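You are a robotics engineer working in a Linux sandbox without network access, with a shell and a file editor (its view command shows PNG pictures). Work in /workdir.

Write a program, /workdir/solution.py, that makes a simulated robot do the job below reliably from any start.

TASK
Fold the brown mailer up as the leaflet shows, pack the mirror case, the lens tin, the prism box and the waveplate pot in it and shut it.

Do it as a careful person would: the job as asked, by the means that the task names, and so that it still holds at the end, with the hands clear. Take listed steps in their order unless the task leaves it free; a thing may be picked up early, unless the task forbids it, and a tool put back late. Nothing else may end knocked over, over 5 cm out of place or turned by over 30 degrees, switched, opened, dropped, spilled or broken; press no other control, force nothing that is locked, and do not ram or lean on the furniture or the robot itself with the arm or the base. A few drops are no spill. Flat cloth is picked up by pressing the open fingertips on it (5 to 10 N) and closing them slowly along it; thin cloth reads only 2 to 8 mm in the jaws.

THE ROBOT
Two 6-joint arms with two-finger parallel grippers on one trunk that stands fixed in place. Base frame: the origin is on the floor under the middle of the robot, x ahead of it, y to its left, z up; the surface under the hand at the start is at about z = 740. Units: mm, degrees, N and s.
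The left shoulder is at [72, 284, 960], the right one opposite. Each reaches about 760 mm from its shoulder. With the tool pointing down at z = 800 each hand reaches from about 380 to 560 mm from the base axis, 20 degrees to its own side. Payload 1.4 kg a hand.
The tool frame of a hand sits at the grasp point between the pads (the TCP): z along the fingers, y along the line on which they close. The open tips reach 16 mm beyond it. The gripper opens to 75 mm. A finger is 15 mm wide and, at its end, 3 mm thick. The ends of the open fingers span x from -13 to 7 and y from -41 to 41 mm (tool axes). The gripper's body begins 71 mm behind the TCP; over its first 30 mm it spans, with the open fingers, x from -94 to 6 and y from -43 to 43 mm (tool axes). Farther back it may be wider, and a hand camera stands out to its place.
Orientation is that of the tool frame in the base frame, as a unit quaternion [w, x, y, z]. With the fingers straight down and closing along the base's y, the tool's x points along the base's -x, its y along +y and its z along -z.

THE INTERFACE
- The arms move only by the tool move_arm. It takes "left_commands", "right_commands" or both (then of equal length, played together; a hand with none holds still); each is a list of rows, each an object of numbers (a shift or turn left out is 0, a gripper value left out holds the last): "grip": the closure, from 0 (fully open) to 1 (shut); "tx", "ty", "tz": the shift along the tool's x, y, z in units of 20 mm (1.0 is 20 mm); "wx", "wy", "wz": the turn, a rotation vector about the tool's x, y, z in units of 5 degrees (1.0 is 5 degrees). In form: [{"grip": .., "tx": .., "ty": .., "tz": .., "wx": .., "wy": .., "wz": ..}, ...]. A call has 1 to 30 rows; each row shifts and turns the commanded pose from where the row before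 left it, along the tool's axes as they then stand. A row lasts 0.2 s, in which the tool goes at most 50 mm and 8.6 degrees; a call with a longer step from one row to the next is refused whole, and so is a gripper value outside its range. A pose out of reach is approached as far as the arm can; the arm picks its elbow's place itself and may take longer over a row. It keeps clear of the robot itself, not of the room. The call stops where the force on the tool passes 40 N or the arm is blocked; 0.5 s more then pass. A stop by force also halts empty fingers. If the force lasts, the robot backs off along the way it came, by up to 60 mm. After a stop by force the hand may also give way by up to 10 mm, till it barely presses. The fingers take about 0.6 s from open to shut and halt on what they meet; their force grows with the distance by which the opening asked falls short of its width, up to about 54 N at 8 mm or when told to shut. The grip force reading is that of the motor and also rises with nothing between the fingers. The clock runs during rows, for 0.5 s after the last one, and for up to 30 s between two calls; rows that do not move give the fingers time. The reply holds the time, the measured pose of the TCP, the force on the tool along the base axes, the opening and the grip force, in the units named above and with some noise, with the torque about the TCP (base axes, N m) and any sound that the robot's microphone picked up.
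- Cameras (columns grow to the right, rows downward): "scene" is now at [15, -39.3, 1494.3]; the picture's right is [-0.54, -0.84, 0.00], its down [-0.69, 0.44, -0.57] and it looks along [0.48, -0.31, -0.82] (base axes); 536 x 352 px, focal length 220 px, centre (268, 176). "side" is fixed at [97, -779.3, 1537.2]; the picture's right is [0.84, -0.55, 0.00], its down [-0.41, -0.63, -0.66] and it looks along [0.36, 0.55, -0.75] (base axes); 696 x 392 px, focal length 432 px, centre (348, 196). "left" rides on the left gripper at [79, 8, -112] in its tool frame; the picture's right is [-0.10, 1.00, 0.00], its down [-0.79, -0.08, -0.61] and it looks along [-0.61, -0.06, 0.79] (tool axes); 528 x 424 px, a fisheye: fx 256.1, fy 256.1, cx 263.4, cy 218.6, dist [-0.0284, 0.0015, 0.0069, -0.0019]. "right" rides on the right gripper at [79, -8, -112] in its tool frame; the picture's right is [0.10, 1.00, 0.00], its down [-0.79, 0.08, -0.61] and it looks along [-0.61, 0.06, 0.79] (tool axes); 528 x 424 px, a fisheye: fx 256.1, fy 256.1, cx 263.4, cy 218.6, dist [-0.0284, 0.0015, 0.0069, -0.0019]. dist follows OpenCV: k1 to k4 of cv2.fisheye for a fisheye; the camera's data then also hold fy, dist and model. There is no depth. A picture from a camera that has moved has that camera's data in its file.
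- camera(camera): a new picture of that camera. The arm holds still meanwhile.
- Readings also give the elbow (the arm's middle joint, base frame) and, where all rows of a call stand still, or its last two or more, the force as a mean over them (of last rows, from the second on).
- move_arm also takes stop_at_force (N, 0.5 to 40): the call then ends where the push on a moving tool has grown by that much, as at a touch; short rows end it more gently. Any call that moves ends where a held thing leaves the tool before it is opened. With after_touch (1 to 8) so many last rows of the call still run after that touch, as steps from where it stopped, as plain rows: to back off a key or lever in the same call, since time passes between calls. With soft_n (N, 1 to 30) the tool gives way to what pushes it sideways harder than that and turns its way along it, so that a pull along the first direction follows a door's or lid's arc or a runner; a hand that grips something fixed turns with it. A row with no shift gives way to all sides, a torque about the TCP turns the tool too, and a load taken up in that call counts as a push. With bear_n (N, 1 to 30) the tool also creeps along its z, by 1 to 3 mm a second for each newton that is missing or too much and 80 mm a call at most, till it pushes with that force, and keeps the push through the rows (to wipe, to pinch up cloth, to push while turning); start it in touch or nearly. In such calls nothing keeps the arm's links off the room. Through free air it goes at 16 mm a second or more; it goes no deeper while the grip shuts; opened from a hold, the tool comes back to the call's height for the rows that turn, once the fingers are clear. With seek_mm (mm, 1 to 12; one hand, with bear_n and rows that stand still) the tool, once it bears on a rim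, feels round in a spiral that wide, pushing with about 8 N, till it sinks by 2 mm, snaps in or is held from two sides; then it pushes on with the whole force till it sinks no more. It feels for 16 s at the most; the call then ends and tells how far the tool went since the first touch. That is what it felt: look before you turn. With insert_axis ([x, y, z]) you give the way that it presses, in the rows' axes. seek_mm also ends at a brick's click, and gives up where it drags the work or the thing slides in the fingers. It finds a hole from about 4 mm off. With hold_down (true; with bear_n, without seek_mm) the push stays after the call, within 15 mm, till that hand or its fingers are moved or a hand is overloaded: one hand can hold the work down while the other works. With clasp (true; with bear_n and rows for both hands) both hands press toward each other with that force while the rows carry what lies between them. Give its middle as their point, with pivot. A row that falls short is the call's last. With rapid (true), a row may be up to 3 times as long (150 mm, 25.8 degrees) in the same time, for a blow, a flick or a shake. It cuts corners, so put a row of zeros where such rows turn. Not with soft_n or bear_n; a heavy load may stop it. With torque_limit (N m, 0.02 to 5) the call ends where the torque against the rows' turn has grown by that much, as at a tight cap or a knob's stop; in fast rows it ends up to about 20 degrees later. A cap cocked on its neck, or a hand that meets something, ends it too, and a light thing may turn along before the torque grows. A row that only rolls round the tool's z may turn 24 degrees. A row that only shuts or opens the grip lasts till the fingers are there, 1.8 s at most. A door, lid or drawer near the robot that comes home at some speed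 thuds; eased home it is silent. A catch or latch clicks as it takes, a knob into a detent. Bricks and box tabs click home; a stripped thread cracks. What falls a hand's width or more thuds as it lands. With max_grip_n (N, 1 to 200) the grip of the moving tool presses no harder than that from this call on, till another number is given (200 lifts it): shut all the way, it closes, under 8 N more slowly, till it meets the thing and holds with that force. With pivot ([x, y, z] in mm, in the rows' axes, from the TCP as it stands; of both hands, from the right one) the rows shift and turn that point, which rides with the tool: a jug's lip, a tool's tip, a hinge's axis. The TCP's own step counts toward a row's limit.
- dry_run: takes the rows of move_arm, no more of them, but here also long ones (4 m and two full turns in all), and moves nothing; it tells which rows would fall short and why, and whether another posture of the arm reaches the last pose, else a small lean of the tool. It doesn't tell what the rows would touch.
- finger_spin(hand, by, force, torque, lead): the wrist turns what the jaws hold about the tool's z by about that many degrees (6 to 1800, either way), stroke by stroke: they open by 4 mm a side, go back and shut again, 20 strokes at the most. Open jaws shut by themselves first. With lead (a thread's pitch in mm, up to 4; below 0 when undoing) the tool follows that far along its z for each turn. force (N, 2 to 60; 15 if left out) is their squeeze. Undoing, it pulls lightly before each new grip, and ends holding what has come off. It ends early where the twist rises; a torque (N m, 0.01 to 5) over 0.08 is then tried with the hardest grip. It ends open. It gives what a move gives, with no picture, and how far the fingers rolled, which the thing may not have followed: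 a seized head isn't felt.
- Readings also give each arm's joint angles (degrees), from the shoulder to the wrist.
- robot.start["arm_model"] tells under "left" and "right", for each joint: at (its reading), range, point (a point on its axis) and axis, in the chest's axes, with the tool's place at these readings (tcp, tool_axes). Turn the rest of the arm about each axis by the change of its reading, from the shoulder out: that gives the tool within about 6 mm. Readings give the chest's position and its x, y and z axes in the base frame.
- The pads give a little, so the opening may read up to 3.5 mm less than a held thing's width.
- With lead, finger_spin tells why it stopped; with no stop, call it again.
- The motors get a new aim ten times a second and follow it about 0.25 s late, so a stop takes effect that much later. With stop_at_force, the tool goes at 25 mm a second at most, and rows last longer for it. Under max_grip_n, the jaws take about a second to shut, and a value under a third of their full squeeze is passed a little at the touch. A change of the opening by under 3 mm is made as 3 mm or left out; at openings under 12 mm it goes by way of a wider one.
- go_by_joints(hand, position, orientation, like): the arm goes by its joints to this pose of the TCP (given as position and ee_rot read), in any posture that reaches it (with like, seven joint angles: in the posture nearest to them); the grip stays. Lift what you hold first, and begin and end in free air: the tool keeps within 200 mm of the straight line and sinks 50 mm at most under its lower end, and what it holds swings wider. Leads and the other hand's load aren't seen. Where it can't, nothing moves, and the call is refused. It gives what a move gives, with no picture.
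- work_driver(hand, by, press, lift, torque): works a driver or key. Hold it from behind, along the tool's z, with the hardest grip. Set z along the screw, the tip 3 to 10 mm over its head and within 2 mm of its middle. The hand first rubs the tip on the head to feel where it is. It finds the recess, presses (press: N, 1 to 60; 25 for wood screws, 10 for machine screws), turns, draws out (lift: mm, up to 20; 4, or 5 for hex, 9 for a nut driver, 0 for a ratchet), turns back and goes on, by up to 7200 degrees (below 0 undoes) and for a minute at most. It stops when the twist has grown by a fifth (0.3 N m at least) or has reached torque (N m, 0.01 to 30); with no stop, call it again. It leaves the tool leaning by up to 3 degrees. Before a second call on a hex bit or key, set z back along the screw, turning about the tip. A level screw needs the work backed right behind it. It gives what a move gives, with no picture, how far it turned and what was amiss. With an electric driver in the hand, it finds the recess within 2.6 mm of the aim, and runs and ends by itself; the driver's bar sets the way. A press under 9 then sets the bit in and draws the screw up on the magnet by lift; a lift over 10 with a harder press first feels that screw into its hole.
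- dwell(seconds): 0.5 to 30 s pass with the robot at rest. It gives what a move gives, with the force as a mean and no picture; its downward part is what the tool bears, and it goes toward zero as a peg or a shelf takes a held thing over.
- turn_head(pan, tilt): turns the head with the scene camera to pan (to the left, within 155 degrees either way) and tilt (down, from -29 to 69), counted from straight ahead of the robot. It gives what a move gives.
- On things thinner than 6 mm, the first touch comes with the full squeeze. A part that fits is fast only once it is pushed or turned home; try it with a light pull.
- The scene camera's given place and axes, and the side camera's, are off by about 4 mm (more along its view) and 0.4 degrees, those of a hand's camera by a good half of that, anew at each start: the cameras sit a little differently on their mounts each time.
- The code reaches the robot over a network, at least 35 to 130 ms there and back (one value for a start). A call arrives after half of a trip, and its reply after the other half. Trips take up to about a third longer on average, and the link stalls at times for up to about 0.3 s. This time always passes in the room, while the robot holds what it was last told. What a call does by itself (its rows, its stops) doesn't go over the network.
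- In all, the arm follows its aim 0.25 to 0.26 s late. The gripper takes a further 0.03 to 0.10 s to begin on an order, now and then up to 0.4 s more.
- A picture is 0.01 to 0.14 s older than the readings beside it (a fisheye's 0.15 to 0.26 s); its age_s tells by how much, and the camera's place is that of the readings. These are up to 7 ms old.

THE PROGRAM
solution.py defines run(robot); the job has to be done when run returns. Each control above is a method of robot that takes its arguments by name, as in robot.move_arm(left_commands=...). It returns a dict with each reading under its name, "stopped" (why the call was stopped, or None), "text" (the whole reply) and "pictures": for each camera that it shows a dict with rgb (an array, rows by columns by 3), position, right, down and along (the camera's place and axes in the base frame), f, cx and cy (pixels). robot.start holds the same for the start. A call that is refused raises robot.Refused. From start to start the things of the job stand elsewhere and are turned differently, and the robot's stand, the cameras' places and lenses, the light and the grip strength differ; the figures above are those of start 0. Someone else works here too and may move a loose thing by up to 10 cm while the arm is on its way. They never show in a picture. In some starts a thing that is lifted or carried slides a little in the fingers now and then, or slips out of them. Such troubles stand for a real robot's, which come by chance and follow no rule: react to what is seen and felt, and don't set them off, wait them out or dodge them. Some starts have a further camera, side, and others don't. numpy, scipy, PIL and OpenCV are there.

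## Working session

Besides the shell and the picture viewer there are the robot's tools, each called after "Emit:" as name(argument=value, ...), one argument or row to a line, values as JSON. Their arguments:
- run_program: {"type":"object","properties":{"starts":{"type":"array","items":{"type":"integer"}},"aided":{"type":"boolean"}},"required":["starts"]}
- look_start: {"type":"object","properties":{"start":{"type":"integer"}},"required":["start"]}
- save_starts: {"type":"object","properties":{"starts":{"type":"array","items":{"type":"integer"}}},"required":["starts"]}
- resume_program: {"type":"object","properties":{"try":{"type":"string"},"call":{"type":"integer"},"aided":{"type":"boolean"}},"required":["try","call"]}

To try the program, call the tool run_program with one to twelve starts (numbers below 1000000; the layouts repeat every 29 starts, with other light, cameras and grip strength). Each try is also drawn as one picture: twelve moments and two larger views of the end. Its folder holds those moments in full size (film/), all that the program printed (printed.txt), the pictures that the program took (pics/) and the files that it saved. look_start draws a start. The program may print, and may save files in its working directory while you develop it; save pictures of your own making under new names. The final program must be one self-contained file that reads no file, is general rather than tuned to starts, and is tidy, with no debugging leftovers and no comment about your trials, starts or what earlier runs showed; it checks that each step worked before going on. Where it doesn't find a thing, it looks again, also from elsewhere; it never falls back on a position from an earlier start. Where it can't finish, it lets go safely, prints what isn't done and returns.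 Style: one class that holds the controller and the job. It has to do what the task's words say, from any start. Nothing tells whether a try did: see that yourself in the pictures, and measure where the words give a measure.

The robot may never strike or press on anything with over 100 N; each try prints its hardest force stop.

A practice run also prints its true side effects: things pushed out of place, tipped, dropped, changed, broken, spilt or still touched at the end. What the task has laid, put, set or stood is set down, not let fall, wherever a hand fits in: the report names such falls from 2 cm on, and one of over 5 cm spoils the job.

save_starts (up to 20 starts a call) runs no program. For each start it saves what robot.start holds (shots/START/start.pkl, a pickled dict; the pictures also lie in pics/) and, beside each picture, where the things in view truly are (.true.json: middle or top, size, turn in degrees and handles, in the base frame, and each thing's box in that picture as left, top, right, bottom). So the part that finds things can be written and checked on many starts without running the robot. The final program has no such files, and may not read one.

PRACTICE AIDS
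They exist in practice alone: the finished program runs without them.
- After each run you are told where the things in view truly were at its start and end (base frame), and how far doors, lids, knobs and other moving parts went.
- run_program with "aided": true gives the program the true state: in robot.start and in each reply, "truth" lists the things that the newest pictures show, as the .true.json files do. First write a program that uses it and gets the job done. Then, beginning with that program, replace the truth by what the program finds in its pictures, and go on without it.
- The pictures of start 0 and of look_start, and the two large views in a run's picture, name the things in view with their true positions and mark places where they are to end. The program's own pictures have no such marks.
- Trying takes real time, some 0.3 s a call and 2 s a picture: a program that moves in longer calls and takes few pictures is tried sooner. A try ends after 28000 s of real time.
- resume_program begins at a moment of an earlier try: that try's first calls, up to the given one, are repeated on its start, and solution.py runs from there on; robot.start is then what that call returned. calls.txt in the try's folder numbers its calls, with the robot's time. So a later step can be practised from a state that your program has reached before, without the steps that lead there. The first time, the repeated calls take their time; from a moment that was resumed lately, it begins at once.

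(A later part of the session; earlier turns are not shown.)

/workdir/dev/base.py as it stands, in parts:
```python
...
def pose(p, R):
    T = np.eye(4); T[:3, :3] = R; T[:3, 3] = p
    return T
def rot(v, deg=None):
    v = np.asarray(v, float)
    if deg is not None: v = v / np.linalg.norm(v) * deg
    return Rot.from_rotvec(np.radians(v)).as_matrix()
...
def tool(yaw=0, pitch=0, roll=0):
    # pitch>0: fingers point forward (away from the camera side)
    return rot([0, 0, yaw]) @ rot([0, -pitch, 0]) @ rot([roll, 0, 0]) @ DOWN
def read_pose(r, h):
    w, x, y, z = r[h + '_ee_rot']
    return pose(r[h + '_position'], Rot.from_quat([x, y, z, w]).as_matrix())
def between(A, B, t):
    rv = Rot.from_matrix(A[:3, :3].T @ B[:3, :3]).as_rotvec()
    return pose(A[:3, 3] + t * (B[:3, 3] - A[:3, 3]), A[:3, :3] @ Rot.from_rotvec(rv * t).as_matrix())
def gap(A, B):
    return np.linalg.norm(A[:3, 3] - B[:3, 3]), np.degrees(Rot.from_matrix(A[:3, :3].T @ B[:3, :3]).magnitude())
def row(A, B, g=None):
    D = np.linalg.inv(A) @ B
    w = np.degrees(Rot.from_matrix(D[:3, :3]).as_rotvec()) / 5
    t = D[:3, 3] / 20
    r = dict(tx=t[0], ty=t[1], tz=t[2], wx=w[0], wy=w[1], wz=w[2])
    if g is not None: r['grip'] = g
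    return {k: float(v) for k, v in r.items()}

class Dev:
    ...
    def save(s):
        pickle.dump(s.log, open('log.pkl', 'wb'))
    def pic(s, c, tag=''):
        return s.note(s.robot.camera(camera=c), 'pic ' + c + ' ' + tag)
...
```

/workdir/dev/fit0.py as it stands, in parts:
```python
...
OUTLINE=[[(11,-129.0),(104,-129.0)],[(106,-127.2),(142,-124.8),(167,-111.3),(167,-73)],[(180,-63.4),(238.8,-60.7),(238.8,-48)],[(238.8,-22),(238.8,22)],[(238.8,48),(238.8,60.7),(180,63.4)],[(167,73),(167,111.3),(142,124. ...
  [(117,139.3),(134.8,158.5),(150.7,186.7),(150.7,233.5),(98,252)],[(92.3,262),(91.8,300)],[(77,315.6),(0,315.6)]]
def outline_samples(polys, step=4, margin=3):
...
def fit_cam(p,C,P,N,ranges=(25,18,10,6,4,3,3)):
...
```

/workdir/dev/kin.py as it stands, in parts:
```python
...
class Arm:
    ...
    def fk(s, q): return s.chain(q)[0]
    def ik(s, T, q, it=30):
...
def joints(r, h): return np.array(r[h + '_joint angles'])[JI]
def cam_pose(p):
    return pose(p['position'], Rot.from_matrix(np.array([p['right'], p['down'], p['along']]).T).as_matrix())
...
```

Emit:
run_program(
  starts=[4,7],
)

```text
start 4: the program crashed; ended at 6 s after 4 calls; force stops 0; side effects: none; picture: runs/005_start4/film.png
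truly, at the start (base frame, mm): brown mailer middle [354.0, -49.0, 741.0], turned -111.0 degrees; mirror case middle [290.0, 457.0, 749.0], turned 21.0 degrees; brown mailer inside top [357.0, -50.0, 743.0], turned -111.0 degrees; lens tin middle [594.0, 343.0, 749.0], turned 16.0 degrees; prism box middle [282.0, -377.0, 749.0], turned -80.0 degrees; waveplate pot middle [400.0, -373.0, 749.0], turned -71.0 degrees; brown mailer right back ear middle [395.0, -209.0, 741.0], turned to 0.0 degrees (shut 90.0, open 0.0); brown mailer right outer wall middle [303.0, -179.0, 741.0], turned to 0.0 degrees (shut 90.0, open 0.0); brown mailer right wall top middle [290.0, -212.0, 741.0], turned to 0.0 degrees (shut 90.0, open 0.0); brown mailer right inner wall middle [278.0, -244.0, 741.0], turned to 0.0 degrees (shut 90.0, open 0.0); brown mailer back wall middle [445.0, -84.0, 741.0], turned to -0.0 degrees (shut 90.0, open 0.0); brown mailer right front ear middle [215.0, -139.0, 741.0], turned to -0.0 degrees (shut 90.0, open 0.0); brown mailer right lid wing middle [493.0, -232.0, 741.0], turned to 0.0 degrees (shut 90.0, open 0.0); brown mailer lid middle [535.0, -119.0, 741.0], turned to 0.0 degrees (shut 90.0, open 0.0); brown mailer front wall middle [263.0, -13.0, 741.0], turned to 0.0 degrees (shut 90.0, open 0.0); brown mailer left back ear middle [493.0, 42.0, 741.0], turned to 0.0 degrees (shut 90.0, open 0.0)
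truly, at the end (base frame, mm): brown mailer middle [354.0, -49.0, 741.0], turned -111.0 degrees; mirror case middle [290.0, 457.0, 749.0], turned 21.0 degrees; brown mailer inside top [357.0, -50.0, 743.0], turned -111.0 degrees; lens tin middle [594.0, 343.0, 749.0], turned 16.0 degrees; prism box middle [282.0, -377.0, 749.0], turned -80.0 degrees; waveplate pot middle [400.0, -373.0, 749.0], turned -71.0 degrees; brown mailer right outer wall middle [303.0, -179.0, 741.0], turned to 0.0 degrees (shut 90.0, open 0.0); brown mailer right back ear middle [395.0, -209.0, 741.0], turned to 0.0 degrees (shut 90.0, open 0.0); brown mailer right wall top middle [290.0, -212.0, 741.0], turned to 0.0 degrees (shut 90.0, open 0.0); brown mailer right inner wall middle [278.0, -244.0, 741.0], turned to 0.0 degrees (shut 90.0, open 0.0); brown mailer right front ear middle [215.0, -139.0, 741.0], turned to -0.0 degrees (shut 90.0, open 0.0); brown mailer right lid wing middle [493.0, -232.0, 741.0], turned to 0.0 degrees (shut 90.0, open 0.0); brown mailer back wall middle [445.0, -84.0, 741.0], turned to -0.0 degrees (shut 90.0, open 0.0); brown mailer lid middle [535.0, -119.0, 741.0], turned to 0.0 degrees (shut 90.0, open 0.0); brown mailer front wall middle [263.0, -13.0, 741.0], turned to 0.0 degrees (shut 90.0, open 0.0); brown mailer tuck flap middle [621.0, -153.0, 741.0], turned to -0.0 degrees (shut 90.0, open 0.0)
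truly, parts that move: brown mailer right back ear turns from 90 (shut) to 0 (open) degrees: 0 at the start, 0 to 0 on the way, 0 at the end; brown mailer right outer wall turns from 90 (shut) to 0 (open) degrees: 0 at the start, 0 to 0 on the way, 0 at the end; brown mailer right wall top turns from 90 (shut) to 0 (open) degrees: 0 at the start, 0 to 0 on the way, 0 at the end; brown mailer right inner wall turns from 90 (shut) to 0 (open) degrees: 0 at the start, 0 to 0 on the way, 0 at the end; brown mailer back wall turns from 90 (shut) to 0 (open) degrees: -0 at the start, -0 to -0 on the way, -0 at the end; brown mailer right front ear turns from 90 (shut) to 0 (open) degrees: -0 at the start, -0 to -0 on the way, -0 at the end; brown mailer right lid wing turns from 90 (shut) to 0 (open) degrees: 0 at the start, 0 to 0 on the way, 0 at the end; brown mailer lid turns from 90 (shut) to 0 (open) degrees: 0 at the start, 0 to 0 on the way, 0 at the end
 left t=2.4 p [281.6 453.3 978.9] err [ 1.6  3.3 -1.1] [-0.1  0.3 -0.2] F [0.6, 1.2, 0.6] w 74.9 q [-32.5, 9.0, 0.0, 95.2, 76.1, 90.1, -12.8] 
 right t=2.4 p [ 278.4 -448.1  980.5] err [-1.6  1.9  0.5] [-0.2 -0.2 -0. ] F [-2.0, 1.6, -1.2] w 74.9 q [-32.1, 7.2, 0.0, 96.7, 75.7, 90.1, -12.1] 
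 right t=4.8 p [ 378.5 -201.4  849.8] err [-1.5 -1.4 -0.2] [0.1 0.2 0. ] F [-2.0, -0.3, 0.0] w 74.9 q [16.8, 20.1, 0.0, 110.5, 39.7, 91.0, 6.7] 
[3. 3. 3. 3. 3. 3.] err [-0.56 -0.63 -0.14 -0.42 -0.48 -0.63] [1.4, -1.0, -0.2] 5.8
Traceback (most recent call last):
  File "solution.py", line 141, in run
    for i in range(8): mv(q0+(-1)**i*np.ones(6)*3,2 if i<4 else 8, 0 if i%4<2 else 5)
                       ~~^^^^^^^^^^^^^^^^^^^^^^^^^^^^^^^^^^^^^^^^^^^^^^^^^^^^^^^^^^^^
  File "solution.py", line 135, in mv
    d.note(robot.move_arm(right_commands=[row(a,b) for a,b in zip(Ts[:-1],Ts[1:])]+[{'tx':0.}]*still))
           ~~~~~~~~~~~~~~^^^^^^^^^^^^^^^^^^^^^^^^^^^^^^^^^^^^^^^^^^^^^^^^^^^^^^^^^^^^^^^^^^^^^^^^^^^^
Refused: row 1 steps farther than a row can; nothing moved

start 7: the program crashed; ended at 6 s after 4 calls; force stops 0; side effects: none; picture: runs/005_start7/film.png
truly, at the start (base frame, mm): brown mailer middle [325.0, -87.0, 741.0], turned -95.0 degrees; mirror case middle [441.0, 304.0, 749.0], turned -98.0 degrees; brown mailer inside top [329.0, -87.0, 743.0], turned -95.0 degrees; lens tin middle [351.0, 282.0, 749.0], turned -175.0 degrees; prism box middle [318.0, -484.0, 749.0], turned 102.0 degrees; waveplate pot middle [517.0, -318.0, 749.0], turned -139.0 degrees; brown mailer left front ear middle [240.0, 55.0, 741.0], turned to -0.0 degrees (shut 90.0, open 0.0); brown mailer left outer wall middle [337.0, 52.0, 741.0], turned to 0.0 degrees (shut 90.0, open 0.0); brown mailer left wall top middle [340.0, 87.0, 741.0], turned to 0.0 degrees (shut 90.0, open 0.0); brown mailer left inner wall middle [342.0, 121.0, 741.0], turned to 0.0 degrees (shut 90.0, open 0.0); brown mailer front wall middle [227.0, -79.0, 741.0], turned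 to 0.0 degrees (shut 90.0, open 0.0); brown mailer right outer wall middle [313.0, -227.0, 741.0], turned to 0.0 degrees (shut 90.0, open 0.0); brown mailer right front ear middle [217.0, -213.0, 741.0], turned to -0.0 degrees (shut 90.0, open 0.0); brown mailer right wall top middle [310.0, -261.0, 741.0], turned to 0.0 degrees (shut 90.0, open 0.0); brown mailer right inner wall middle [307.0, -295.0, 741.0], turned to 0.0 degrees (shut 90.0, open 0.0); brown mailer left back ear middle [433.0, 39.0, 741.0], turned to 0.0 degrees (shut 90.0, open 0.0)
truly, at the end (base frame, mm): brown mailer middle [325.0, -87.0, 741.0], turned -95.0 degrees; mirror case middle [441.0, 304.0, 749.0], turned -98.0 degrees; brown mailer inside top [329.0, -87.0, 743.0], turned -95.0 degrees; lens tin middle [351.0, 282.0, 749.0], turned -175.0 degrees; prism box middle [318.0, -484.0, 749.0], turned 102.0 degrees; waveplate pot middle [517.0, -318.0, 749.0], turned -139.0 degrees; brown mailer right outer wall middle [313.0, -227.0, 741.0], turned to 0.0 degrees (shut 90.0, open 0.0); brown mailer right wall top middle [310.0, -261.0, 741.0], turned to 0.0 degrees (shut 90.0, open 0.0); brown mailer right back ear middle [410.0, -230.0, 741.0], turned to 0.0 degrees (shut 90.0, open 0.0); brown mailer right inner wall middle [307.0, -295.0, 741.0], turned to 0.0 degrees (shut 90.0, open 0.0); brown mailer right front ear middle [217.0, -213.0, 741.0], turned to -0.0 degrees (shut 90.0, open 0.0); brown mailer back wall middle [423.0, -95.0, 741.0], turned to -0.0 degrees (shut 90.0, open 0.0); brown mailer right lid wing middle [510.0, -224.0, 741.0], turned to 0.0 degrees (shut 90.0, open 0.0); brown mailer front wall middle [227.0, -79.0, 741.0], turned to 0.0 degrees (shut 90.0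, open 0.0); brown mailer lid middle [519.0, -103.0, 741.0], turned to -0.0 degrees (shut 90.0, open 0.0); brown mailer left outer wall middle [337.0, 52.0, 741.0], turned to 0.0 degrees (shut 90.0, open 0.0)
truly, parts that move: brown mailer left front ear turns from 90 (shut) to 0 (open) degrees: -0 at the start, -0 to -0 on the way, -0 at the end; brown mailer left outer wall turns from 90 (shut) to 0 (open) degrees: 0 at the start, 0 to 0 on the way, 0 at the end; brown mailer left wall top turns from 90 (shut) to 0 (open) degrees: 0 at the start, 0 to 0 on the way, 0 at the end; brown mailer left inner wall turns from 90 (shut) to 0 (open) degrees: 0 at the start, 0 to 0 on the way, 0 at the end; brown mailer front wall turns from 90 (shut) to 0 (open) degrees: 0 at the start, 0 to 0 on the way, 0 at the end; brown mailer right outer wall turns from 90 (shut) to 0 (open) degrees: 0 at the start, 0 to 0 on the way, 0 at the end; brown mailer right front ear turns from 90 (shut) to 0 (open) degrees: -0 at the start, -0 to -0 on the way, -0 at the end; brown mailer right wall top turns from 90 (shut) to 0 (open) degrees: 0 at the start, 0 to 0 on the way, 0 at the end
 left t=2.9 p [277.7 448.8 980.4] err [-2.3 -1.2  0.4] [0.3 0.4 0.3] F [-1.8, -1.4, -1.4] w 75.0 q [-32.1, 7.6, 0.0, 96.4, 76.2, 90.5, -11.8] 
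 right t=2.9 p [ 277.  -448.4  980.5] err [-3.   1.6  0.5] [-0.1  0.4 -0. ] F [-1.4, 0.7, -0.8] w 75.0 q [-32.2, 7.5, 0.0, 96.5, 76.2, 90.3, -12.1] 
 right t=5.3 p [ 377.3 -200.   851.6] err [-2.7  0.   1.6] [ 0.3 -0.1  0. ] F [-2.2, -0.8, 0.5] w 75.0 q [17.0, 19.5, 0.0, 110.9, 39.6, 91.0, 6.9] 
[3. 3. 3. 3. 3. 3.] err [-0.34 -0.41 -0.44 -0.16 -0.28 -0.29] [-2.1, -0.2, 0.2] 6.2
Traceback (most recent call last):
  File "solution.py", line 141, in run
    for i in range(8): mv(q0+(-1)**i*np.ones(6)*3,2 if i<4 else 8, 0 if i%4<2 else 5)
                       ~~^^^^^^^^^^^^^^^^^^^^^^^^^^^^^^^^^^^^^^^^^^^^^^^^^^^^^^^^^^^^
  File "solution.py", line 135, in mv
    d.note(robot.move_arm(right_commands=[row(a,b) for a,b in zip(Ts[:-1],Ts[1:])]+[{'tx':0.}]*still))
           ~~~~~~~~~~~~~~^^^^^^^^^^^^^^^^^^^^^^^^^^^^^^^^^^^^^^^^^^^^^^^^^^^^^^^^^^^^^^^^^^^^^^^^^^^^
Refused: row 1 steps farther than a row can; nothing moved
```

```bash
cd /workdir; cat > dev/ctl.py <<'EOF'
from scipy.optimize import least_squares
SHORT={'front wall':'FW','back wall':'BW','lid':'LID','tuck flap':'TK','left front ear':'LFE','right front ear':'RFE','left back ear':'LBE','right back ear':'RBE','left outer wall':'LO','left wall top':'LT','left inner wall':'LI','right outer wall':'RO','right wall top':'RT','right inner wall':'RI','left lid wing':'LW','right lid wing':'RW'}
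class Ctl(Dev2):
    def __init__(s, robot, state=None):
        s.robot=robot; s.r=robot.start; s.log=[]
        if state:
            st=pickle.load(open(state,'rb')); s.__dict__.update(st)
            s.arm={h:Arm(s.start0,h) for h in s.cmd}
        else:
            s.start0={k:v for k,v in robot.start.items() if k!='pictures'}
            s.cmd={h:read_pose(s.r,h) for h in ('left','right')}
            s.arm={h:Arm(s.start0,h) for h in s.cmd}
            s.dq={h:np.zeros(6) for h in s.cmd}; s.goal={h:s.cmd[h].copy() for h in s.cmd}; s.M=None; s.calls=0
            s.fr={h:np.array([.45,.5,.3,.3,.4,.45]) for h in s.cmd}; s.sg={h:np.zeros(6) for h in s.cmd}
    def note(s,r,tag=''):
        s.calls+=1
        return super().note(r,tag)
    def keep(s,name):
        print('== state',name,'call',s.calls)
        pickle.dump({k:getattr(s,k) for k in ('start0','cmd','dq','goal','M','calls','fr','sg')},open(f'/workdir/state/{name}.pkl','wb'))
    def truth(s,tag=''):
        T={t['name']:t for t in s.log[-1][1].get('truth',[])}
        m=T.get('brown mailer',{})
        print('  T',tag,m.get('centre'),m.get('yaw'),m.get('tilt'),' '.join('%s=%.0f'%(v,T['brown mailer '+k]['now']) for k,v in SHORT.items() if 'brown mailer '+k in T and abs(T['brown mailer '+k]['now'])>0.5))
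        return T
    def true_M(s):
        T={t['name']:t for t in s.log[-1][1].get('truth',[])}; m=T['brown mailer']
        return pose([m['centre'][0],m['centre'][1],740],rot([0,0,m['yaw']]))
    def q(s,h): return s.arm[h].ik(read_pose(s.r,h),joints(s.r,h))[0]
    def where(s,h): return s.arm[h].fk(s.q(h)+s.dq[h])
    def local(s,h): return np.linalg.inv(s.M)@s.where(h)
    def tip(s,h): return (s.local(h)@[0,0,16,1])[:3]
    def calibrate(s,h,poses):
        A=s.arm[h]; P,N,I=outline_samples(OUTLINE); obs=[]; M=s.M@pose([0,0,3],np.eye(3))
        for T in poses:
            s.mv(**{h:[T]},frame=np.eye(4),quiet=True); s.note(s.robot.dwell(seconds=0.5)); p=s.pic(h)['pictures'][h]
            mount=np.linalg.inv(read_pose(s.r,h))@cam_pose(p); q=s.q(h)
            C,res,ok,E,mm=fit_cam(p,np.linalg.inv(M)@s.where(h)@mount,P,N)
            obs.append(A.ik(M@C@np.linalg.inv(mount),q)[0]-q); s.dq[h]=np.median(obs,0)
            print('cal',h,ok.sum(),round(np.median(abs(res)),2),obs[-1])
    def mv(s,left=None,right=None,gl=None,gr=None,mm=35,deg=7,frame=None,still=0,quiet=False,tag='',**kw):
        F=s.M if frame is None else frame
        W={h:[s.goal[h]]+[F@T for T in v] for h,v in (('left',left),('right',right)) if v is not None}
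        K=max(len(v) for v in W.values()); g=dict(left=gl,right=gr)
        for v in W.values(): v+= [v[-1]]*(K-len(v))
        path={h:[] for h in W}
        for k in range(K-1):
            n=max(1,*[int(np.ceil(max(gap(v[k],v[k+1])[0]/mm,gap(v[k],v[k+1])[1]/deg)-1e-6)) for v in W.values()])
            for h,v in W.items(): path[h]+=[between(v[k],v[k+1],(i+1)/n) for i in range(n)]
        rows={}; cmds={}
        for h in W:
            A=s.arm[h]; q=A.ik(s.goal[h],s.q(h)+s.dq[h])[0]; cs=[s.cmd[h]]; sg=s.sg[h]
            for T in path[h]+[path[h][-1]]*still:
                q1,e=A.ik(T,q)
                if e>0.5: raise RuntimeError(f'unreachable {h} {T[:3,3]} {q1} {e}')
                sg=np.clip(sg+(q1-q)/0.05,-1,1); q=q1
                cs.append(A.fk(q-s.dq[h]+sg*s.fr[h]))
            s.sg[h]=sg; cmds[h]=cs
            rows[h]=[row(a,b,g[h]) for a,b in zip(cs[:-1],cs[1:])]
        n=len(cs)-1; bad=False
        for i in range(0,n,30):
            r=s.note(s.robot.move_arm(**{h+'_commands':v[i:i+30] for h,v in rows.items()},**kw),'mv')
            bad=r['stopped'] or any('out of reach' in k for k in r)
            if bad: break
        for h in W:
            s.cmd[h]=cmds[h][-1]; s.goal[h]=path[h][-1]
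            if not quiet: print(tag,h[0],'#%d'%s.calls,'tip',s.tip(h),'err',F[:3,:3].T@(s.where(h)[:3,3]-s.goal[h][:3,3]),'F',np.array(s.r[h+'_contact_force'])@F[:3,:3],'w',s.r[h+'_width'],s.r['stopped'] or '')
            if bad or 'bear_n' in kw: s.sync(h)
        return not bad
    def sync(s,h):
        s.cmd[h]=read_pose(s.r,h); s.goal[h]=s.where(h); s.sg[h]=np.zeros(6)
def at(p,R,off=(0,0,16)):
    return pose(np.array(p,float)-R@np.array(off,float),R)
def mt(yaw=0,pitch=0,roll=0):
    # tool in the mailer frame; yaw 0: body toward +Y, camera toward -Y
    return tool(90+yaw,pitch,roll)
HOME=dict(left=pose([280,450,980],tool(20)),right=pose([280,-450,980],tool(-20)))
def prepare(robot):
    d=Ctl(robot); I=np.eye(4)
    d.mv(left=[HOME['left']],right=[HOME['right']],frame=I,quiet=True); d.pic('scene'); d.M=d.true_M(); y0=d.M[1,3]*0.7
    for h,sg in (('right',-1),('left',1)):
        d.calibrate(h,[pose([x,sg*y+y0,z],tool(sg*yaw,pit)) for x,y,z,yaw,pit in [(310,150,900,0,-10),(330,80,850,-30,0),(310,120,820,-20,15)]])
        d.mv(**{h:[HOME[h]]},frame=I,quiet=True)
    return d
EOF
mkdir -p state; cat > dev/e3.py <<'EOF'
def run(robot):
    d = prepare(robot); d.keep('s7cal')
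    h='right'; A=d.arm[h]
    d.mv(right=[pose([380,-200,870],tool(10,10))],frame=np.eye(4))
    q=A.ik(d.cmd[h],joints(d.r,h))[0]
    rng=np.random.default_rng(0); out=[]
    def mv(q1,n,still=0):
        nonlocal q
        Ts=[d.cmd[h]]+[A.fk(q+(q1-q)*(i+1)/n) for i in range(n)]
        d.note(robot.move_arm(right_commands=[row(a,b) for a,b in zip(Ts[:-1],Ts[1:])]+[{'tx':0.}]*still))
        d.cmd[h]=Ts[-1]; dq=q1-q; q=q1
        qr=d.q(h)
        out.append((q.copy(),qr,d.r['right_contact_force'],n,still))
        print(np.round(dq,2),'err',np.array2string(qr-q,precision=2),d.r['right_contact_force'])
    q0=q.copy()
    for i in range(8): mv(q0+(-1)**i*np.ones(6)*2,3 if i<4 else 10, 0 if i%4<2 else 5)
    for sg in (1,-1):
        for i in range(8): mv(q+sg*np.ones(6)*0.2,1)
    for i in range(12): mv(q0+rng.uniform(-1,1,6)*[10,5,5,10,15,15],9)
    pickle.dump(out,open('fr.pkl','wb'))
    print('.\n'*2000)
EOF
cat > mk.sh <<'EOF'
#!/bin/bash
cd /workdir; cat dev/base.py dev/kin.py dev/fit0.py dev/ctl.py "$@" > solution.py; python3 -m py_compile solution.py; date
EOF
chmod +x mk.sh; sed -i "/print('.\\\\n'/d" dev/e3.py; ./mk.sh dev/e3.py
```

```text
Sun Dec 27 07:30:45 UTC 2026
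```

Emit:
run_program(
  starts=[7],
  aided=true,
)

```text
start 7: the program crashed; ended at 6 s after 6 calls; force stops 0; side effects: none; picture: runs/006_start7/film.png
truly, at the start (base frame, mm): brown mailer middle [325.0, -87.0, 741.0], turned -95.0 degrees; mirror case middle [441.0, 304.0, 749.0], turned -98.0 degrees; brown mailer inside top [329.0, -87.0, 743.0], turned -95.0 degrees; lens tin middle [351.0, 282.0, 749.0], turned -175.0 degrees; prism box middle [318.0, -484.0, 749.0], turned 102.0 degrees; waveplate pot middle [517.0, -318.0, 749.0], turned -139.0 degrees; brown mailer left front ear middle [240.0, 55.0, 741.0], turned to -0.0 degrees (shut 90.0, open 0.0); brown mailer left outer wall middle [337.0, 52.0, 741.0], turned to 0.0 degrees (shut 90.0, open 0.0); brown mailer left wall top middle [340.0, 87.0, 741.0], turned to 0.0 degrees (shut 90.0, open 0.0); brown mailer left inner wall middle [342.0, 121.0, 741.0], turned to 0.0 degrees (shut 90.0, open 0.0); brown mailer front wall middle [227.0, -79.0, 741.0], turned to 0.0 degrees (shut 90.0, open 0.0); brown mailer right outer wall middle [313.0, -227.0, 741.0], turned to 0.0 degrees (shut 90.0, open 0.0); brown mailer right front ear middle [217.0, -213.0, 741.0], turned to -0.0 degrees (shut 90.0, open 0.0); brown mailer right wall top middle [310.0, -261.0, 741.0], turned to 0.0 degrees (shut 90.0, open 0.0); brown mailer right inner wall middle [307.0, -295.0, 741.0], turned to 0.0 degrees (shut 90.0, open 0.0); brown mailer left back ear middle [433.0, 39.0, 741.0], turned to 0.0 degrees (shut 90.0, open 0.0)
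truly, at the end (base frame, mm): brown mailer middle [325.0, -87.0, 741.0], turned -95.0 degrees; mirror case middle [441.0, 304.0, 749.0], turned -98.0 degrees; brown mailer inside top [329.0, -87.0, 743.0], turned -95.0 degrees; lens tin middle [351.0, 282.0, 749.0], turned -175.0 degrees; prism box middle [318.0, -484.0, 749.0], turned 102.0 degrees; waveplate pot middle [517.0, -318.0, 749.0], turned -139.0 degrees; brown mailer right outer wall middle [313.0, -227.0, 741.0], turned to 0.0 degrees (shut 90.0, open 0.0); brown mailer right wall top middle [310.0, -261.0, 741.0], turned to 0.0 degrees (shut 90.0, open 0.0); brown mailer right inner wall middle [307.0, -295.0, 741.0], turned to 0.0 degrees (shut 90.0, open 0.0); brown mailer right front ear middle [217.0, -213.0, 741.0], turned to -0.0 degrees (shut 90.0, open 0.0); brown mailer right back ear middle [410.0, -230.0, 741.0], turned to 0.0 degrees (shut 90.0, open 0.0); brown mailer front wall middle [227.0, -79.0, 741.0], turned to 0.0 degrees (shut 90.0, open 0.0); brown mailer back wall middle [423.0, -95.0, 741.0], turned to -0.0 degrees (shut 90.0, open 0.0); brown mailer right lid wing middle [510.0, -224.0, 741.0], turned to 0.0 degrees (shut 90.0, open 0.0); brown mailer lid middle [519.0, -103.0, 741.0], turned to -0.0 degrees (shut 90.0, open 0.0); brown mailer left outer wall middle [337.0, 52.0, 741.0], turned to 0.0 degrees (shut 90.0, open 0.0)
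truly, parts that move: brown mailer left front ear turns from 90 (shut) to 0 (open) degrees: -0 at the start, -0 to -0 on the way, -0 at the end; brown mailer left outer wall turns from 90 (shut) to 0 (open) degrees: 0 at the start, 0 to 0 on the way, 0 at the end; brown mailer left wall top turns from 90 (shut) to 0 (open) degrees: 0 at the start, 0 to 0 on the way, 0 at the end; brown mailer left inner wall turns from 90 (shut) to 0 (open) degrees: 0 at the start, 0 to 0 on the way, 0 at the end; brown mailer front wall turns from 90 (shut) to 0 (open) degrees: 0 at the start, 0 to 0 on the way, 0 at the end; brown mailer right outer wall turns from 90 (shut) to 0 (open) degrees: 0 at the start, 0 to 0 on the way, 0 at the end; brown mailer right front ear turns from 90 (shut) to 0 (open) degrees: -0 at the start, -0 to -0 on the way, -0 at the end; brown mailer right wall top turns from 90 (shut) to 0 (open) degrees: 0 at the start, 0 to 0 on the way, 0 at the end
cal right 246 0.11 [-0.2  0.8 -1.4  1.4  0.9  4.2]
Traceback (most recent call last):
  File "solution.py", line 260, in run
    d = prepare(robot); d.keep('s7cal')
  File "solution.py", line 256, in prepare
    d.calibrate(h,[pose([x,sg*y+y0,z],tool(sg*yaw,pit)) for x,y,z,yaw,pit in [(310,150,900,0,-10),(330,80,850,-30,0),(310,120,820,-20,15)]])
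    ~~~~~~~~~~~^^^^^^^^^^^^^^^^^^^^^^^^^^^^^^^^^^^^^^^^^^^^^^^^^^^^^^^^^^^^^^^^^^^^^^^^^^^^^^^^^^^^^^^^^^^^^^^^^^^^^^^^^^^^^^^^^^^^^^^^^^^^^
  File "solution.py", line 210, in calibrate
    s.mv(**{h:[T]},frame=np.eye(4),quiet=True); s.note(s.robot.dwell(seconds=0.5)); p=s.pic(h)['pictures'][h]
    ~~~~^^^^^^^^^^^^^^^^^^^^^^^^^^^^^^^^^^^^^^
  File "solution.py", line 236, in mv
    r=s.note(s.robot.move_arm(**{h+'_commands':v[i:i+30] for h,v in rows.items()},**kw),'mv')
             ~~~~~~~~~~~~~~~~^^^^^^^^^^^^^^^^^^^^^^^^^^^^^^^^^^^^^^^^^^^^^^^^^^^^^^^^^^
Refused: row 1 steps farther than a row can; nothing moved
```

```bash
cd /workdir; sed -i "s/s.dq\[h\]=np.median(obs,0)/s.dq[h]=np.median(obs,0); s.goal[h]=s.where(h)/; s/mm=35,deg=7,frame=None/mm=35,deg=6,frame=None/" dev/ctl.py; ./mk.sh dev/e3.py
```

```text
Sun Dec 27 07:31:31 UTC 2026
```

Emit:
run_program(
  starts=[7],
  aided=true,
)

```text
start 7: the program ran to its end; ended at 89 s after 59 calls; force stops 0; side effects: none; picture: runs/007_start7/film.png
truly, at the start (base frame, mm): brown mailer middle [325.0, -87.0, 741.0], turned -95.0 degrees; mirror case middle [441.0, 304.0, 749.0], turned -98.0 degrees; brown mailer inside top [329.0, -87.0, 743.0], turned -95.0 degrees; lens tin middle [351.0, 282.0, 749.0], turned -175.0 degrees; prism box middle [318.0, -484.0, 749.0], turned 102.0 degrees; waveplate pot middle [517.0, -318.0, 749.0], turned -139.0 degrees; brown mailer left front ear middle [240.0, 55.0, 741.0], turned to -0.0 degrees (shut 90.0, open 0.0); brown mailer left outer wall middle [337.0, 52.0, 741.0], turned to 0.0 degrees (shut 90.0, open 0.0); brown mailer left wall top middle [340.0, 87.0, 741.0], turned to 0.0 degrees (shut 90.0, open 0.0); brown mailer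 left inner wall middle [342.0, 121.0, 741.0], turned to 0.0 degrees (shut 90.0, open 0.0); brown mailer front wall middle [227.0, -79.0, 741.0], turned to 0.0 degrees (shut 90.0, open 0.0); brown mailer right outer wall middle [313.0, -227.0, 741.0], turned to 0.0 degrees (shut 90.0, open 0.0); brown mailer right front ear middle [217.0, -213.0, 741.0], turned to -0.0 degrees (shut 90.0, open 0.0); brown mailer right wall top middle [310.0, -261.0, 741.0], turned to 0.0 degrees (shut 90.0, open 0.0); brown mailer right inner wall middle [307.0, -295.0, 741.0], turned to 0.0 degrees (shut 90.0, open 0.0); brown mailer left back ear middle [433.0, 39.0, 741.0], turned to 0.0 degrees (shut 90.0, open 0.0)
truly, at the end (base frame, mm): brown mailer middle [325.0, -87.0, 741.0], turned -95.0 degrees; mirror case middle [441.0, 304.0, 749.0], turned -98.0 degrees; brown mailer inside top [329.0, -87.0, 743.0], turned -95.0 degrees; lens tin middle [351.0, 282.0, 749.0], turned -175.0 degrees; prism box middle [318.0, -484.0, 749.0], turned 102.0 degrees; waveplate pot middle [517.0, -318.0, 749.0], turned -139.0 degrees; brown mailer right back ear middle [410.0, -230.0, 741.0], turned to 0.0 degrees (shut 90.0, open 0.0); brown mailer right lid wing middle [510.0, -224.0, 741.0], turned to 0.0 degrees (shut 90.0, open 0.0); brown mailer right outer wall middle [313.0, -227.0, 741.0], turned to 0.0 degrees (shut 90.0, open 0.0); brown mailer right wall top middle [310.0, -261.0, 741.0], turned to 0.0 degrees (shut 90.0, open 0.0); brown mailer back wall middle [423.0, -95.0, 741.0], turned to -0.0 degrees (shut 90.0, open 0.0); brown mailer right inner wall middle [307.0, -295.0, 741.0], turned to 0.0 degrees (shut 90.0, open 0.0); brown mailer lid middle [519.0, -103.0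, 741.0], turned to -0.0 degrees (shut 90.0, open 0.0); brown mailer right front ear middle [217.0, -213.0, 741.0], turned to -0.0 degrees (shut 90.0, open 0.0); brown mailer tuck flap middle [611.0, -111.0, 741.0], turned to -0.0 degrees (shut 90.0, open 0.0); brown mailer front wall middle [227.0, -79.0, 741.0], turned to 0.0 degrees (shut 90.0, open 0.0)
truly, parts that move: brown mailer left front ear turns from 90 (shut) to 0 (open) degrees: -0 at the start, -0 to -0 on the way, -0 at the end; brown mailer left outer wall turns from 90 (shut) to 0 (open) degrees: 0 at the start, 0 to 0 on the way, 0 at the end; brown mailer left wall top turns from 90 (shut) to 0 (open) degrees: 0 at the start, 0 to 0 on the way, 0 at the end; brown mailer left inner wall turns from 90 (shut) to 0 (open) degrees: 0 at the start, 0 to 0 on the way, 0 at the end; brown mailer front wall turns from 90 (shut) to 0 (open) degrees: 0 at the start, 0 to 0 on the way, 0 at the end; brown mailer right outer wall turns from 90 (shut) to 0 (open) degrees: 0 at the start, 0 to 0 on the way, 0 at the end; brown mailer right front ear turns from 90 (shut) to 0 (open) degrees: -0 at the start, -0 to -0 on the way, -0 at the end; brown mailer right wall top turns from 90 (shut) to 0 (open) degrees: 0 at the start, 0 to 0 on the way, 0 at the end
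 [ 0.01  0.39  0.4  -0.04  0.09  0.06] [1.0, -0.3, 0.1]
[0.2 0.2 0.2 0.2 0.2 0.2] err [-0.07  0.24  0.25 -0.32  0.02 -0.17] [-0.4, 0.5, -0.5]
[0.2 0.2 0.2 0.2 0.2 0.2] err [-0.35  0.08  0.25 -0.43 -0.37 -0.42] [-0.8, -0.2, -0.5]
[0.2 0.2 0.2 0.2 0.2 0.2] err [-0.31 -0.14  0.1  -0.18 -0.37 -0.53] [0.6, -0.2, 0.4]
[0.2 0.2 0.2 0.2 0.2 0.2] err [-0.37 -0.29 -0.18 -0.14 -0.62 -0.1 ] [0.7, -0.1, 0.7]
[0.2 0.2 0.2 0.2 0.2 0.2] err [-0.18 -0.5  -0.07 -0.23 -0.36 -0.21] [1.1, -0.6, -0.3]
[0.2 0.2 0.2 0.2 0.2 0.2] err [-0.2  -0.54 -0.22 -0.25 -0.36 -0.35] [-0.3, -0.8, 0.8]
[0.2 0.2 0.2 0.2 0.2 0.2] err [-0.19 -0.66 -0.15 -0.3  -0.22 -0.15] [0.2, 0.0, 1.2]
[-0.2 -0.2 -0.2 -0.2 -0.2 -0.2] err [-0.05 -0.4   0.07 -0.07 -0.17  0.01] [-3.1, -1.1, 0.4]
[-0.2 -0.2 -0.2 -0.2 -0.2 -0.2] err [ 0.02 -0.18  0.23  0.04  0.04  0.2 ] [-1.6, 0.2, 0.3]
[-0.2 -0.2 -0.2 -0.2 -0.2 -0.2] err [0.13 0.08 0.13 0.23 0.27 0.41] [-1.9, -0.8, -0.6]
[-0.2 -0.2 -0.2 -0.2 -0.2 -0.2] err [ 0.04  0.3   0.09  0.36 -0.06  0.03] [0.5, 0.3, -0.1]
[-0.2 -0.2 -0.2 -0.2 -0.2 -0.2] err [ 0.09  0.34  0.51 -0.   -0.03  0.21] [-0.3, 1.1, -0.3]
[-0.2 -0.2 -0.2 -0.2 -0.2 -0.2] err [0.05 0.51 0.48 0.21 0.05 0.31] [-0.8, -0.2, -1.1]
[-0.2 -0.2 -0.2 -0.2 -0.2 -0.2] err [0.12 0.63 0.51 0.21 0.26 0.14] [-1.5, 0.6, -0.6]
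[-0.2 -0.2 -0.2 -0.2 -0.2 -0.2] err [0.05 0.59 0.6  0.04 0.17 0.23] [-0.8, 0.1, -1.1]
[ 4.7 -0.3 -2.6 -7.7 11.4 14.4] err [-0.22  0.47  0.32  0.16 -0.51 -0.36] [1.6, 0.6, 0.6]
[ -0.6   4.6   5.   18.4   0.1 -27.3] err [ 0.2  -0.64 -0.24 -0.38 -0.2   0.36] [0.6, 0.4, 1.2]
[  5.   -7.    1.9 -15.2   1.4  16.2] err [-0.09  0.73 -0.41  0.58 -0.27 -0.23] [0.3, 0.7, 0.4]
[-11.2   3.9  -7.   -1.   -5.8   3.2] err [ 0.15 -0.52  0.38  0.43  0.22 -0.43] [-1.6, -0.6, -0.6]
[ 6.3 -0.4  9.7 17.1  0.5  0.1] err [-0.17  0.01 -0.09 -0.49 -0.18  0.03] [1.7, 0.9, -1.1]
[  1.5   0.1  -8.6  -5.2  -4.8 -10.2] err [-0.1   0.03  0.16  0.16  0.49  0.38] [1.6, 0.5, 0.4]
[-4.   5.   8.  -7.3  1.4  0.3] err [ 0.02 -0.53 -0.18  0.05 -0.44 -0.04] [0.4, 0.3, 0.8]
[  2.2  -5.5  -5.4  10.7 -10.3   9. ] err [-0.17  1.06  0.26 -0.3   0.31 -0.51] [-0.7, 0.3, -0.7]
[-10.2   5.    4.  -13.   19.5 -16.9] err [ 0.21 -0.27 -0.51  0.53 -0.34  0.1 ] [-0.7, 0.3, 0.3]
[  5.   -6.8  -3.4  11.1 -19.4  -0.2] err [-0.21  0.59  0.61 -0.59  0.12 -0.05] [0.6, 1.3, -1.9]
[ 1.4  0.5 -3.6 -4.3  2.  18.6] err [-0.2   0.    0.32  0.37 -0.31 -0.19] [-0.8, -1.5, -0.6]
[-4.1  7.4  2.7 -9.5  9.9  7.7] err [ 0.05 -0.74 -0.27  0.44 -0.32 -0.48] [0.1, 0.3, 0.2]
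```

```bash
cd /workdir; head -8 runs/007_start7/printed.txt; sed -i "s/np.array(\[.45,.5,.3,.3,.4,.45\])/np.array([.18,.6,.35,.38,.3,.33])/; s/s.__dict__.update(st)/s.__dict__.update(st); s.fr={h:np.array([.18,.6,.35,.38,.3,.33]) for h in s.cmd}/" dev/ctl.py
cat > dev/e4.py <<'EOF'
def run(robot):
    d = Ctl(robot,'/workdir/state/s7cal.pkl')
    RL=mt(-30,0,-10); RR=mt(0,0,25)
    d.mv(left=[at([-60,0,120],RL),at([-60,0,15],RL)],right=[at([252,0,120],RR),at([252,0,15],RR)],gl=1,gr=1)
    for z in (10,7,4,1,-2,-6,-10,-15):
        d.mv(left=[at([-60,0,z],RL)],right=[at([252,0,max(z,-2)],RR)],still=2,tag='z%d'%z)
    d.pic('right'); d.pic('side'); d.pic('scene'); d.truth(); d.keep('s7a')
    for x in (244,238,232,226):
        d.mv(right=[at([x,0,-2],RR)],mm=5,tag='x%d'%x); d.truth()
    d.pic('right')
    for a in (3,6,10,15,25,40,60,80,100):
        d.mv(right=[at([108+120*np.cos(np.radians(a)),0,120*np.sin(np.radians(a))],RR)],mm=8,tag='a%d'%a); d.truth()
        if a in (10,40,80): d.pic('side'); d.pic('scene'); d.truth()
    d.pic('right'); d.truth()
    d.mv(right=[at([120,0,160],RR),at([220,0,160],RR)]); d.pic('scene'); d.truth()
    for i in range(3): d.note(robot.dwell(seconds=5)); d.truth()
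    d.save()
EOF
./mk.sh dev/e4.py
```

```text
cal right 254 0.12 [-0.1  0.8 -1.3  1.3  0.9  4.2]
cal right 206 0.08 [-0.6  0.4 -0.6  1.4  1.1  3.8]
cal right 212 0.11 [-0.3  0.5 -0.6  1.4  0.9  3.6]
cal left 285 0.12 [ 1.4 -4.2  5.9 -8.  -0.6  0.9]
cal left 171 0.1 [ 1.4 -3.8  6.5 -8.4 -0.7  1. ]
cal left 270 0.1 [ 2.1 -3.1  4.5 -6.6 -0.1  1.2]
== state s7cal call 22
 r #23 tip [105.3  64.8 114.5] err [-2.3  2.   0.3] F [-2.2 -1.2  0. ] w 75.0 
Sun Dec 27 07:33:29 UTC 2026
```

Emit:
resume_program(
  try="runs/007_start7",
  call=22,
  aided=true,
)

```text
start 7: the program ran to its end; ended at 74 s after 38 calls; force stops 0; side effects: wj mailer is still touched; picture: runs/008_start7/film.png
truly, at the start (base frame, mm): brown mailer middle [325.0, -87.0, 741.0], turned -95.0 degrees; mirror case middle [441.0, 304.0, 749.0], turned -98.0 degrees; brown mailer inside top [329.0, -87.0, 743.0], turned -95.0 degrees; lens tin middle [351.0, 282.0, 749.0], turned -175.0 degrees; prism box middle [318.0, -484.0, 749.0], turned 102.0 degrees; waveplate pot middle [517.0, -318.0, 749.0], turned -139.0 degrees; brown mailer left front ear middle [240.0, 55.0, 741.0], turned to -0.0 degrees (shut 90.0, open 0.0); brown mailer left outer wall middle [337.0, 52.0, 741.0], turned to 0.0 degrees (shut 90.0, open 0.0); brown mailer left wall top middle [340.0, 87.0, 741.0], turned to 0.0 degrees (shut 90.0, open 0.0); brown mailer left inner wall middle [342.0, 121.0, 741.0], turned to 0.0 degrees (shut 90.0, open 0.0); brown mailer front wall middle [227.0, -79.0, 741.0], turned to 0.0 degrees (shut 90.0, open 0.0); brown mailer right outer wall middle [313.0, -227.0, 741.0], turned to 0.0 degrees (shut 90.0, open 0.0); brown mailer right front ear middle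 [217.0, -213.0, 741.0], turned to -0.0 degrees (shut 90.0, open 0.0); brown mailer right wall top middle [310.0, -261.0, 741.0], turned to 0.0 degrees (shut 90.0, open 0.0); brown mailer right inner wall middle [307.0, -295.0, 741.0], turned to 0.0 degrees (shut 90.0, open 0.0); brown mailer left back ear middle [433.0, 39.0, 741.0], turned to 0.0 degrees (shut 90.0, open 0.0)
truly, at the end (base frame, mm): brown mailer middle [325.0, -87.0, 741.0], turned -95.0 degrees; mirror case middle [441.0, 304.0, 749.0], turned -98.0 degrees; brown mailer inside top [329.0, -87.0, 743.0], turned -95.0 degrees; lens tin middle [351.0, 282.0, 749.0], turned -175.0 degrees; prism box middle [318.0, -484.0, 749.0], turned 102.0 degrees; waveplate pot middle [517.0, -318.0, 749.0], turned -139.0 degrees; brown mailer left outer wall middle [337.0, 52.0, 741.0], turned to 0.0 degrees (shut 90.0, open 0.0); brown mailer left wall top middle [339.0, 87.0, 742.0], turned to -0.0 degrees (shut 90.0, open 0.0); brown mailer front wall middle [227.0, -79.0, 741.0], turned to 0.0 degrees (shut 90.0, open 0.0); brown mailer back wall middle [423.0, -95.0, 741.0], turned to 0.0 degrees (shut 90.0, open 0.0); brown mailer left back ear middle [433.0, 39.0, 741.0], turned to 0.0 degrees (shut 90.0, open 0.0); brown mailer left front ear middle [240.0, 55.0, 742.0], turned to 0.0 degrees (shut 90.0, open 0.0); brown mailer left inner wall middle [342.0, 121.0, 742.0], turned to -0.0 degrees (shut 90.0, open 0.0); brown mailer right inner wall middle [308.0, -296.0, 742.0], turned to 0.5 degrees (shut 90.0, open 0.0); brown mailer right wall top middle [310.0, -261.0, 742.0], turned to 0.3 degrees (shut 90.0, open 0.0); brown mailer right outer wall middle [313.0, -227.0, 742.0], turned to 0.0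 degrees (shut 90.0, open 0.0)
truly, parts that move: brown mailer left front ear turns from 90 (shut) to 0 (open) degrees: -0 at the start, -0 to -0 on the way, 0 at the end; brown mailer left outer wall turns from 90 (shut) to 0 (open) degrees: 0 at the start, 0 to 0 on the way, 0 at the end; brown mailer left wall top turns from 90 (shut) to 0 (open) degrees: 0 at the start, 0 to 0 on the way, -0 at the end; brown mailer left inner wall turns from 90 (shut) to 0 (open) degrees: 0 at the start, 0 to 0 on the way, -0 at the end; brown mailer front wall turns from 90 (shut) to 0 (open) degrees: 0 at the start, 0 to 0 on the way, 0 at the end; brown mailer right outer wall turns from 90 (shut) to 0 (open) degrees: 0 at the start, 0 to 3.4 on the way, 0 at the end; brown mailer right front ear turns from 90 (shut) to 0 (open) degrees: -0 at the start, -0 to -0 on the way, 0 at the end; brown mailer right wall top turns from 90 (shut) to 0 (open) degrees: 0 at the start, 0 to 3.7 on the way, 0.3 at the end
 err [ 0.1 -0.6  1.2] F [2.4 0.5 4.1] w 0.0 
z-6 l #29 tip [-58.2  -0.2   8.1] err [ 1.8 -0.2 14.1] F [-1.3 -0.3  5.9] w 0.0 
z-6 r #29 tip [252.2  -0.6  -0.8] err [ 0.1 -0.6  1.2] F [1.2 0.3 4. ] w 0.0 
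z-10 l #30 tip [-58.   -0.4   8.1] err [ 1.9 -0.4 18.1] F [-1.3 -0.5  8.9] w 0.0 
z-10 r #30 tip [252.2  -0.6  -0.8] err [ 0.1 -0.6  1.2] F [0.5 0.2 3.8] w 0.0 
z-15 l #31 tip [-58.   -0.8   7.9] err [ 1.9 -0.7 22.9] F [-2.6 -1.  10.7] w 0.0 
z-15 r #31 tip [252.2  -0.6  -0.8] err [ 0.1 -0.6  1.2] F [ 1.3 -0.5  4.6] w 0.0 
  T  [325.0, -87.0, 741.0] -95.0 0 
== state s7a call 34
x244 r #35 tip [249.2   0.6  -0.4] err [5.  0.5 1.7] F [3.2 1.  1.7] w 0.0 
  T  [325.0, -87.0, 741.0] -95.0 0 
x238 r #36 tip [244.8   1.8  -0.3] err [6.5 1.7 1.9] F [3.9 0.7 2.3] w 0.0 
  T  [325.0, -87.0, 741.0] -95.0 0 
x232 r #37 tip [244.2   2.3  -0.4] err [11.6  2.1  1.8] F [6.8 1.  4.3] w 0.0 
  T  [325.0, -87.0, 741.0] -95.0 0 
x226 r #38 tip [243.6   2.4  -0.7] err [16.7  2.2  1.7] F [7.7 0.3 5.6] w 0.0 
  T  [325.0, -87.0, 741.0] -95.0 0 
a3 r #40 tip [244.    1.4   1.4] err [15.3  1.3 -4.5] F [ 2.3 -0.6 -0.2] w 0.0 
  T  [325.0, -87.0, 741.0] -95.0 0 
a6 r #41 tip [243.2   1.5   7. ] err [15.   1.4 -5.2] F [ 3.6 -1.6 -1.6] w 0.0 
  T  [325.0, -87.0, 741.0] -95.0 0 RO=2 RT=1 RI=1
a10 r #42 tip [242.1   1.8  16.4] err [15.   1.6 -4. ] F [ 4.4  0.2 -1.3] w 0.0 
  T  [325.0, -87.0, 741.0] -95.0 0 RO=3 RT=4 RI=3
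  T  [325.0, -87.0, 741.0] -95.0 0 RO=3 RT=4 RI=3
a15 r #45 tip [225.9   0.2  29.7] err [ 1.9  0.1 -1.3] F [ 0.2  0.2 -0.9] w 0.0 
  T  [325.0, -87.0, 741.0] -95.0 0 
a25 r #46 tip [216.9  -1.6  49.8] err [ 0.2 -1.6 -0.9] F [-0.1 -0.1 -1.2] w 0.0 
  T  [325.0, -87.0, 741.0] -95.0 0 
a40 r #47 tip [200.6  -1.3  76.5] err [ 0.7 -1.3 -0.6] F [-0.6 -0.5 -1.5] w 0.0 
  T  [325.0, -87.0, 741.0] -95.0 0 
  T  [325.0, -87.0, 741.0] -95.0 0 
a60 r #50 tip [168.7  -1.8 103. ] err [ 0.7 -1.8 -0.9] F [ 0.  -1.2 -0.4] w 0.0 
  T  [325.0, -87.0, 741.0] -95.0 0 
a80 r #51 tip [128.2  -0.9 117.6] err [-0.6 -0.9 -0.6] F [ 0.6 -1.  -1.3] w 0.0 
  T  [325.0, -87.0, 741.0] -95.0 0 
  T  [325.0, -87.0, 741.0] -95.0 0 
a100 r #54 tip [ 87.7  -1.2 116.9] err [ 0.5 -1.2 -1.3] F [ 0.9 -1.7  0.4] w 0.0 
  T  [325.0, -87.0, 741.0] -95.0 0 
  T  [325.0, -87.0, 741.0] -95.0 0 
 r #56 tip [221.2  -3.  157.9] err [ 1.3 -2.9 -2.1] F [-0.8 -2.4 -0.3] w 0.0 
  T  [325.0, -87.0, 741.0] -95.0 0 
  T  [325.0, -87.0, 741.0] -95.0 0 
  T  [325.0, -87.0, 741.0] -95.0 0 
  T  [325.0, -87.0, 741.0] -95.0 0
```

```bash
cd /workdir; cat > dev/box.py <<'EOF'
# name: parent, point on hinge (flat), axis, polygon (flat)
def _mirror(poly): return [(-x,y) for x,y in poly][::-1]
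PAN={'B':(None,None,None,[(-108.2,-66.4),(108.2,-66.4),(108.2,66.4),(-108.2,66.4)]),
 'FW':('B',(0,-66.4),(-1,0),[(-104.8,-129),(104.8,-129),(104.8,-66.4),(-104.8,-66.4)]),
 'BW':('B',(0,66.4),(1,0),[(-104.8,66.4),(104.8,66.4),(104.8,129),(-104.8,129)]),
 'LID':('BW',(0,129),(1,0),[(-96.6,129),(96.6,129),(96.6,258.6),(-96.6,258.6)]),
 'TK':('LID',(0,258.6),(1,0),[(-92.3,258.6),(92.3,258.6),(91.8,302),(87,311),(77,315.6),(-77,315.6),(-87,311),(-91.8,302)])}
for n,par,x,poly in (('FE','FW',104.8,[(104.8,-127.2),(142,-124.8),(167,-111.3),(167,-73),(163,-69.5),(104.8,-69.5)]),
   ('BE','BW',104.8,[(104.8,69.5),(163,69.5),(167,73),(167,111.3),(142,124.8),(104.8,127.2)]),
   ('O','B',108.2,[(108.2,-68),(171.2,-68),(171.2,68),(108.2,68)]),('T','O',171.2,[(171.2,-63.6),(178,-63.6),(178,63.6),(171.2,63.6)]),
   ('I','T',178,[(178,-63.4),(238.8,-60.7),(238.8,60.7),(178,63.4)]),
   ('W','LID',96.6,[(96.6,131),(117,139.3),(134.8,158.5),(150.7,186.7),(150.7,233.5),(96.6,252.5)])):
    for sd,sg in (('R',1),('L',-1)):
        PAN[sd+n]=(par if par in ('B','FW','BW','LID') else sd+par,(sg*x,0),(0,-sg),poly if sg>0 else _mirror(poly))
def panel_poses(ang):
    T={'B':np.eye(4)}
    for n,(par,p,a,poly) in PAN.items():
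        if par:
            R=rot([a[0],a[1],0],ang.get(n,0)+1e-12); p=np.array([p[0],p[1],1.5]); T[n]=T[par]@pose(p-R@p,R)
    return T
def on(ang,n,x,y,z=1.5): return (panel_poses(ang)[n]@[x,y,z,1])[:3]
def angles(d):
    T={t['name']:t for t in d.log[-1][1].get('truth',[])}
    return {v:T['brown mailer '+k]['now'] for k,v in SHORT.items() if 'brown mailer '+k in T}
EOF
cat > dev/e4.py <<'EOF'
def run(robot):
    d = Ctl(robot,'/workdir/state/s7a.pkl')
    d.mv(left=[at([-60,0,-25],mt(-30,0,-10))],quiet=True)
    for name,R,g,off in (('closed10',mt(0,0,10),1,(0,0,16)),('open8',mt(0,0,8),0.5,(0,-19,16)),('open25',mt(0,0,25),0.5,(0,-19,16)),('edge+x',mt(-75,-15,0),1,(4,0,16)),('edge-x',mt(80,45,0),1,(-4,0,16))):
        print(name)
        P=lambda x,z:at([x,0,z],R,off)
        try:
            d.mv(right=[P(260,30)],gr=g,quiet=True)
            d.mv(right=[P(256,-3),P(222,-3)],mm=6,quiet=True)
        except RuntimeError as e: print(e); continue
        for x,z in ((220,-3),(218,3),(216,7),(214,11),(212,15),(210,19),(208,23)):
            d.mv(right=[P(x,z)],mm=3,quiet=True); a=angles(d)
            tp=(d.local('right')@[*off,1])[:3]; e=on(a,'RI',238.8,0)
            print('  tip',tp[[0,2]],'tip-edge',(tp-e)[[0,2]],a['RO'],a['RT'],a['RI'],'F',(np.array(d.r['right_contact_force'])@d.M[:3,:3])[[0,2]])
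            if tp[2]-e[2]>8: break
        d.mv(right=[P(260,30)],quiet=True); d.truth()
EOF
sed -i 's#dev/ctl.py#dev/ctl.py dev/box.py#' mk.sh; ./mk.sh dev/e4.py
```

```text
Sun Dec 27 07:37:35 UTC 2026
```

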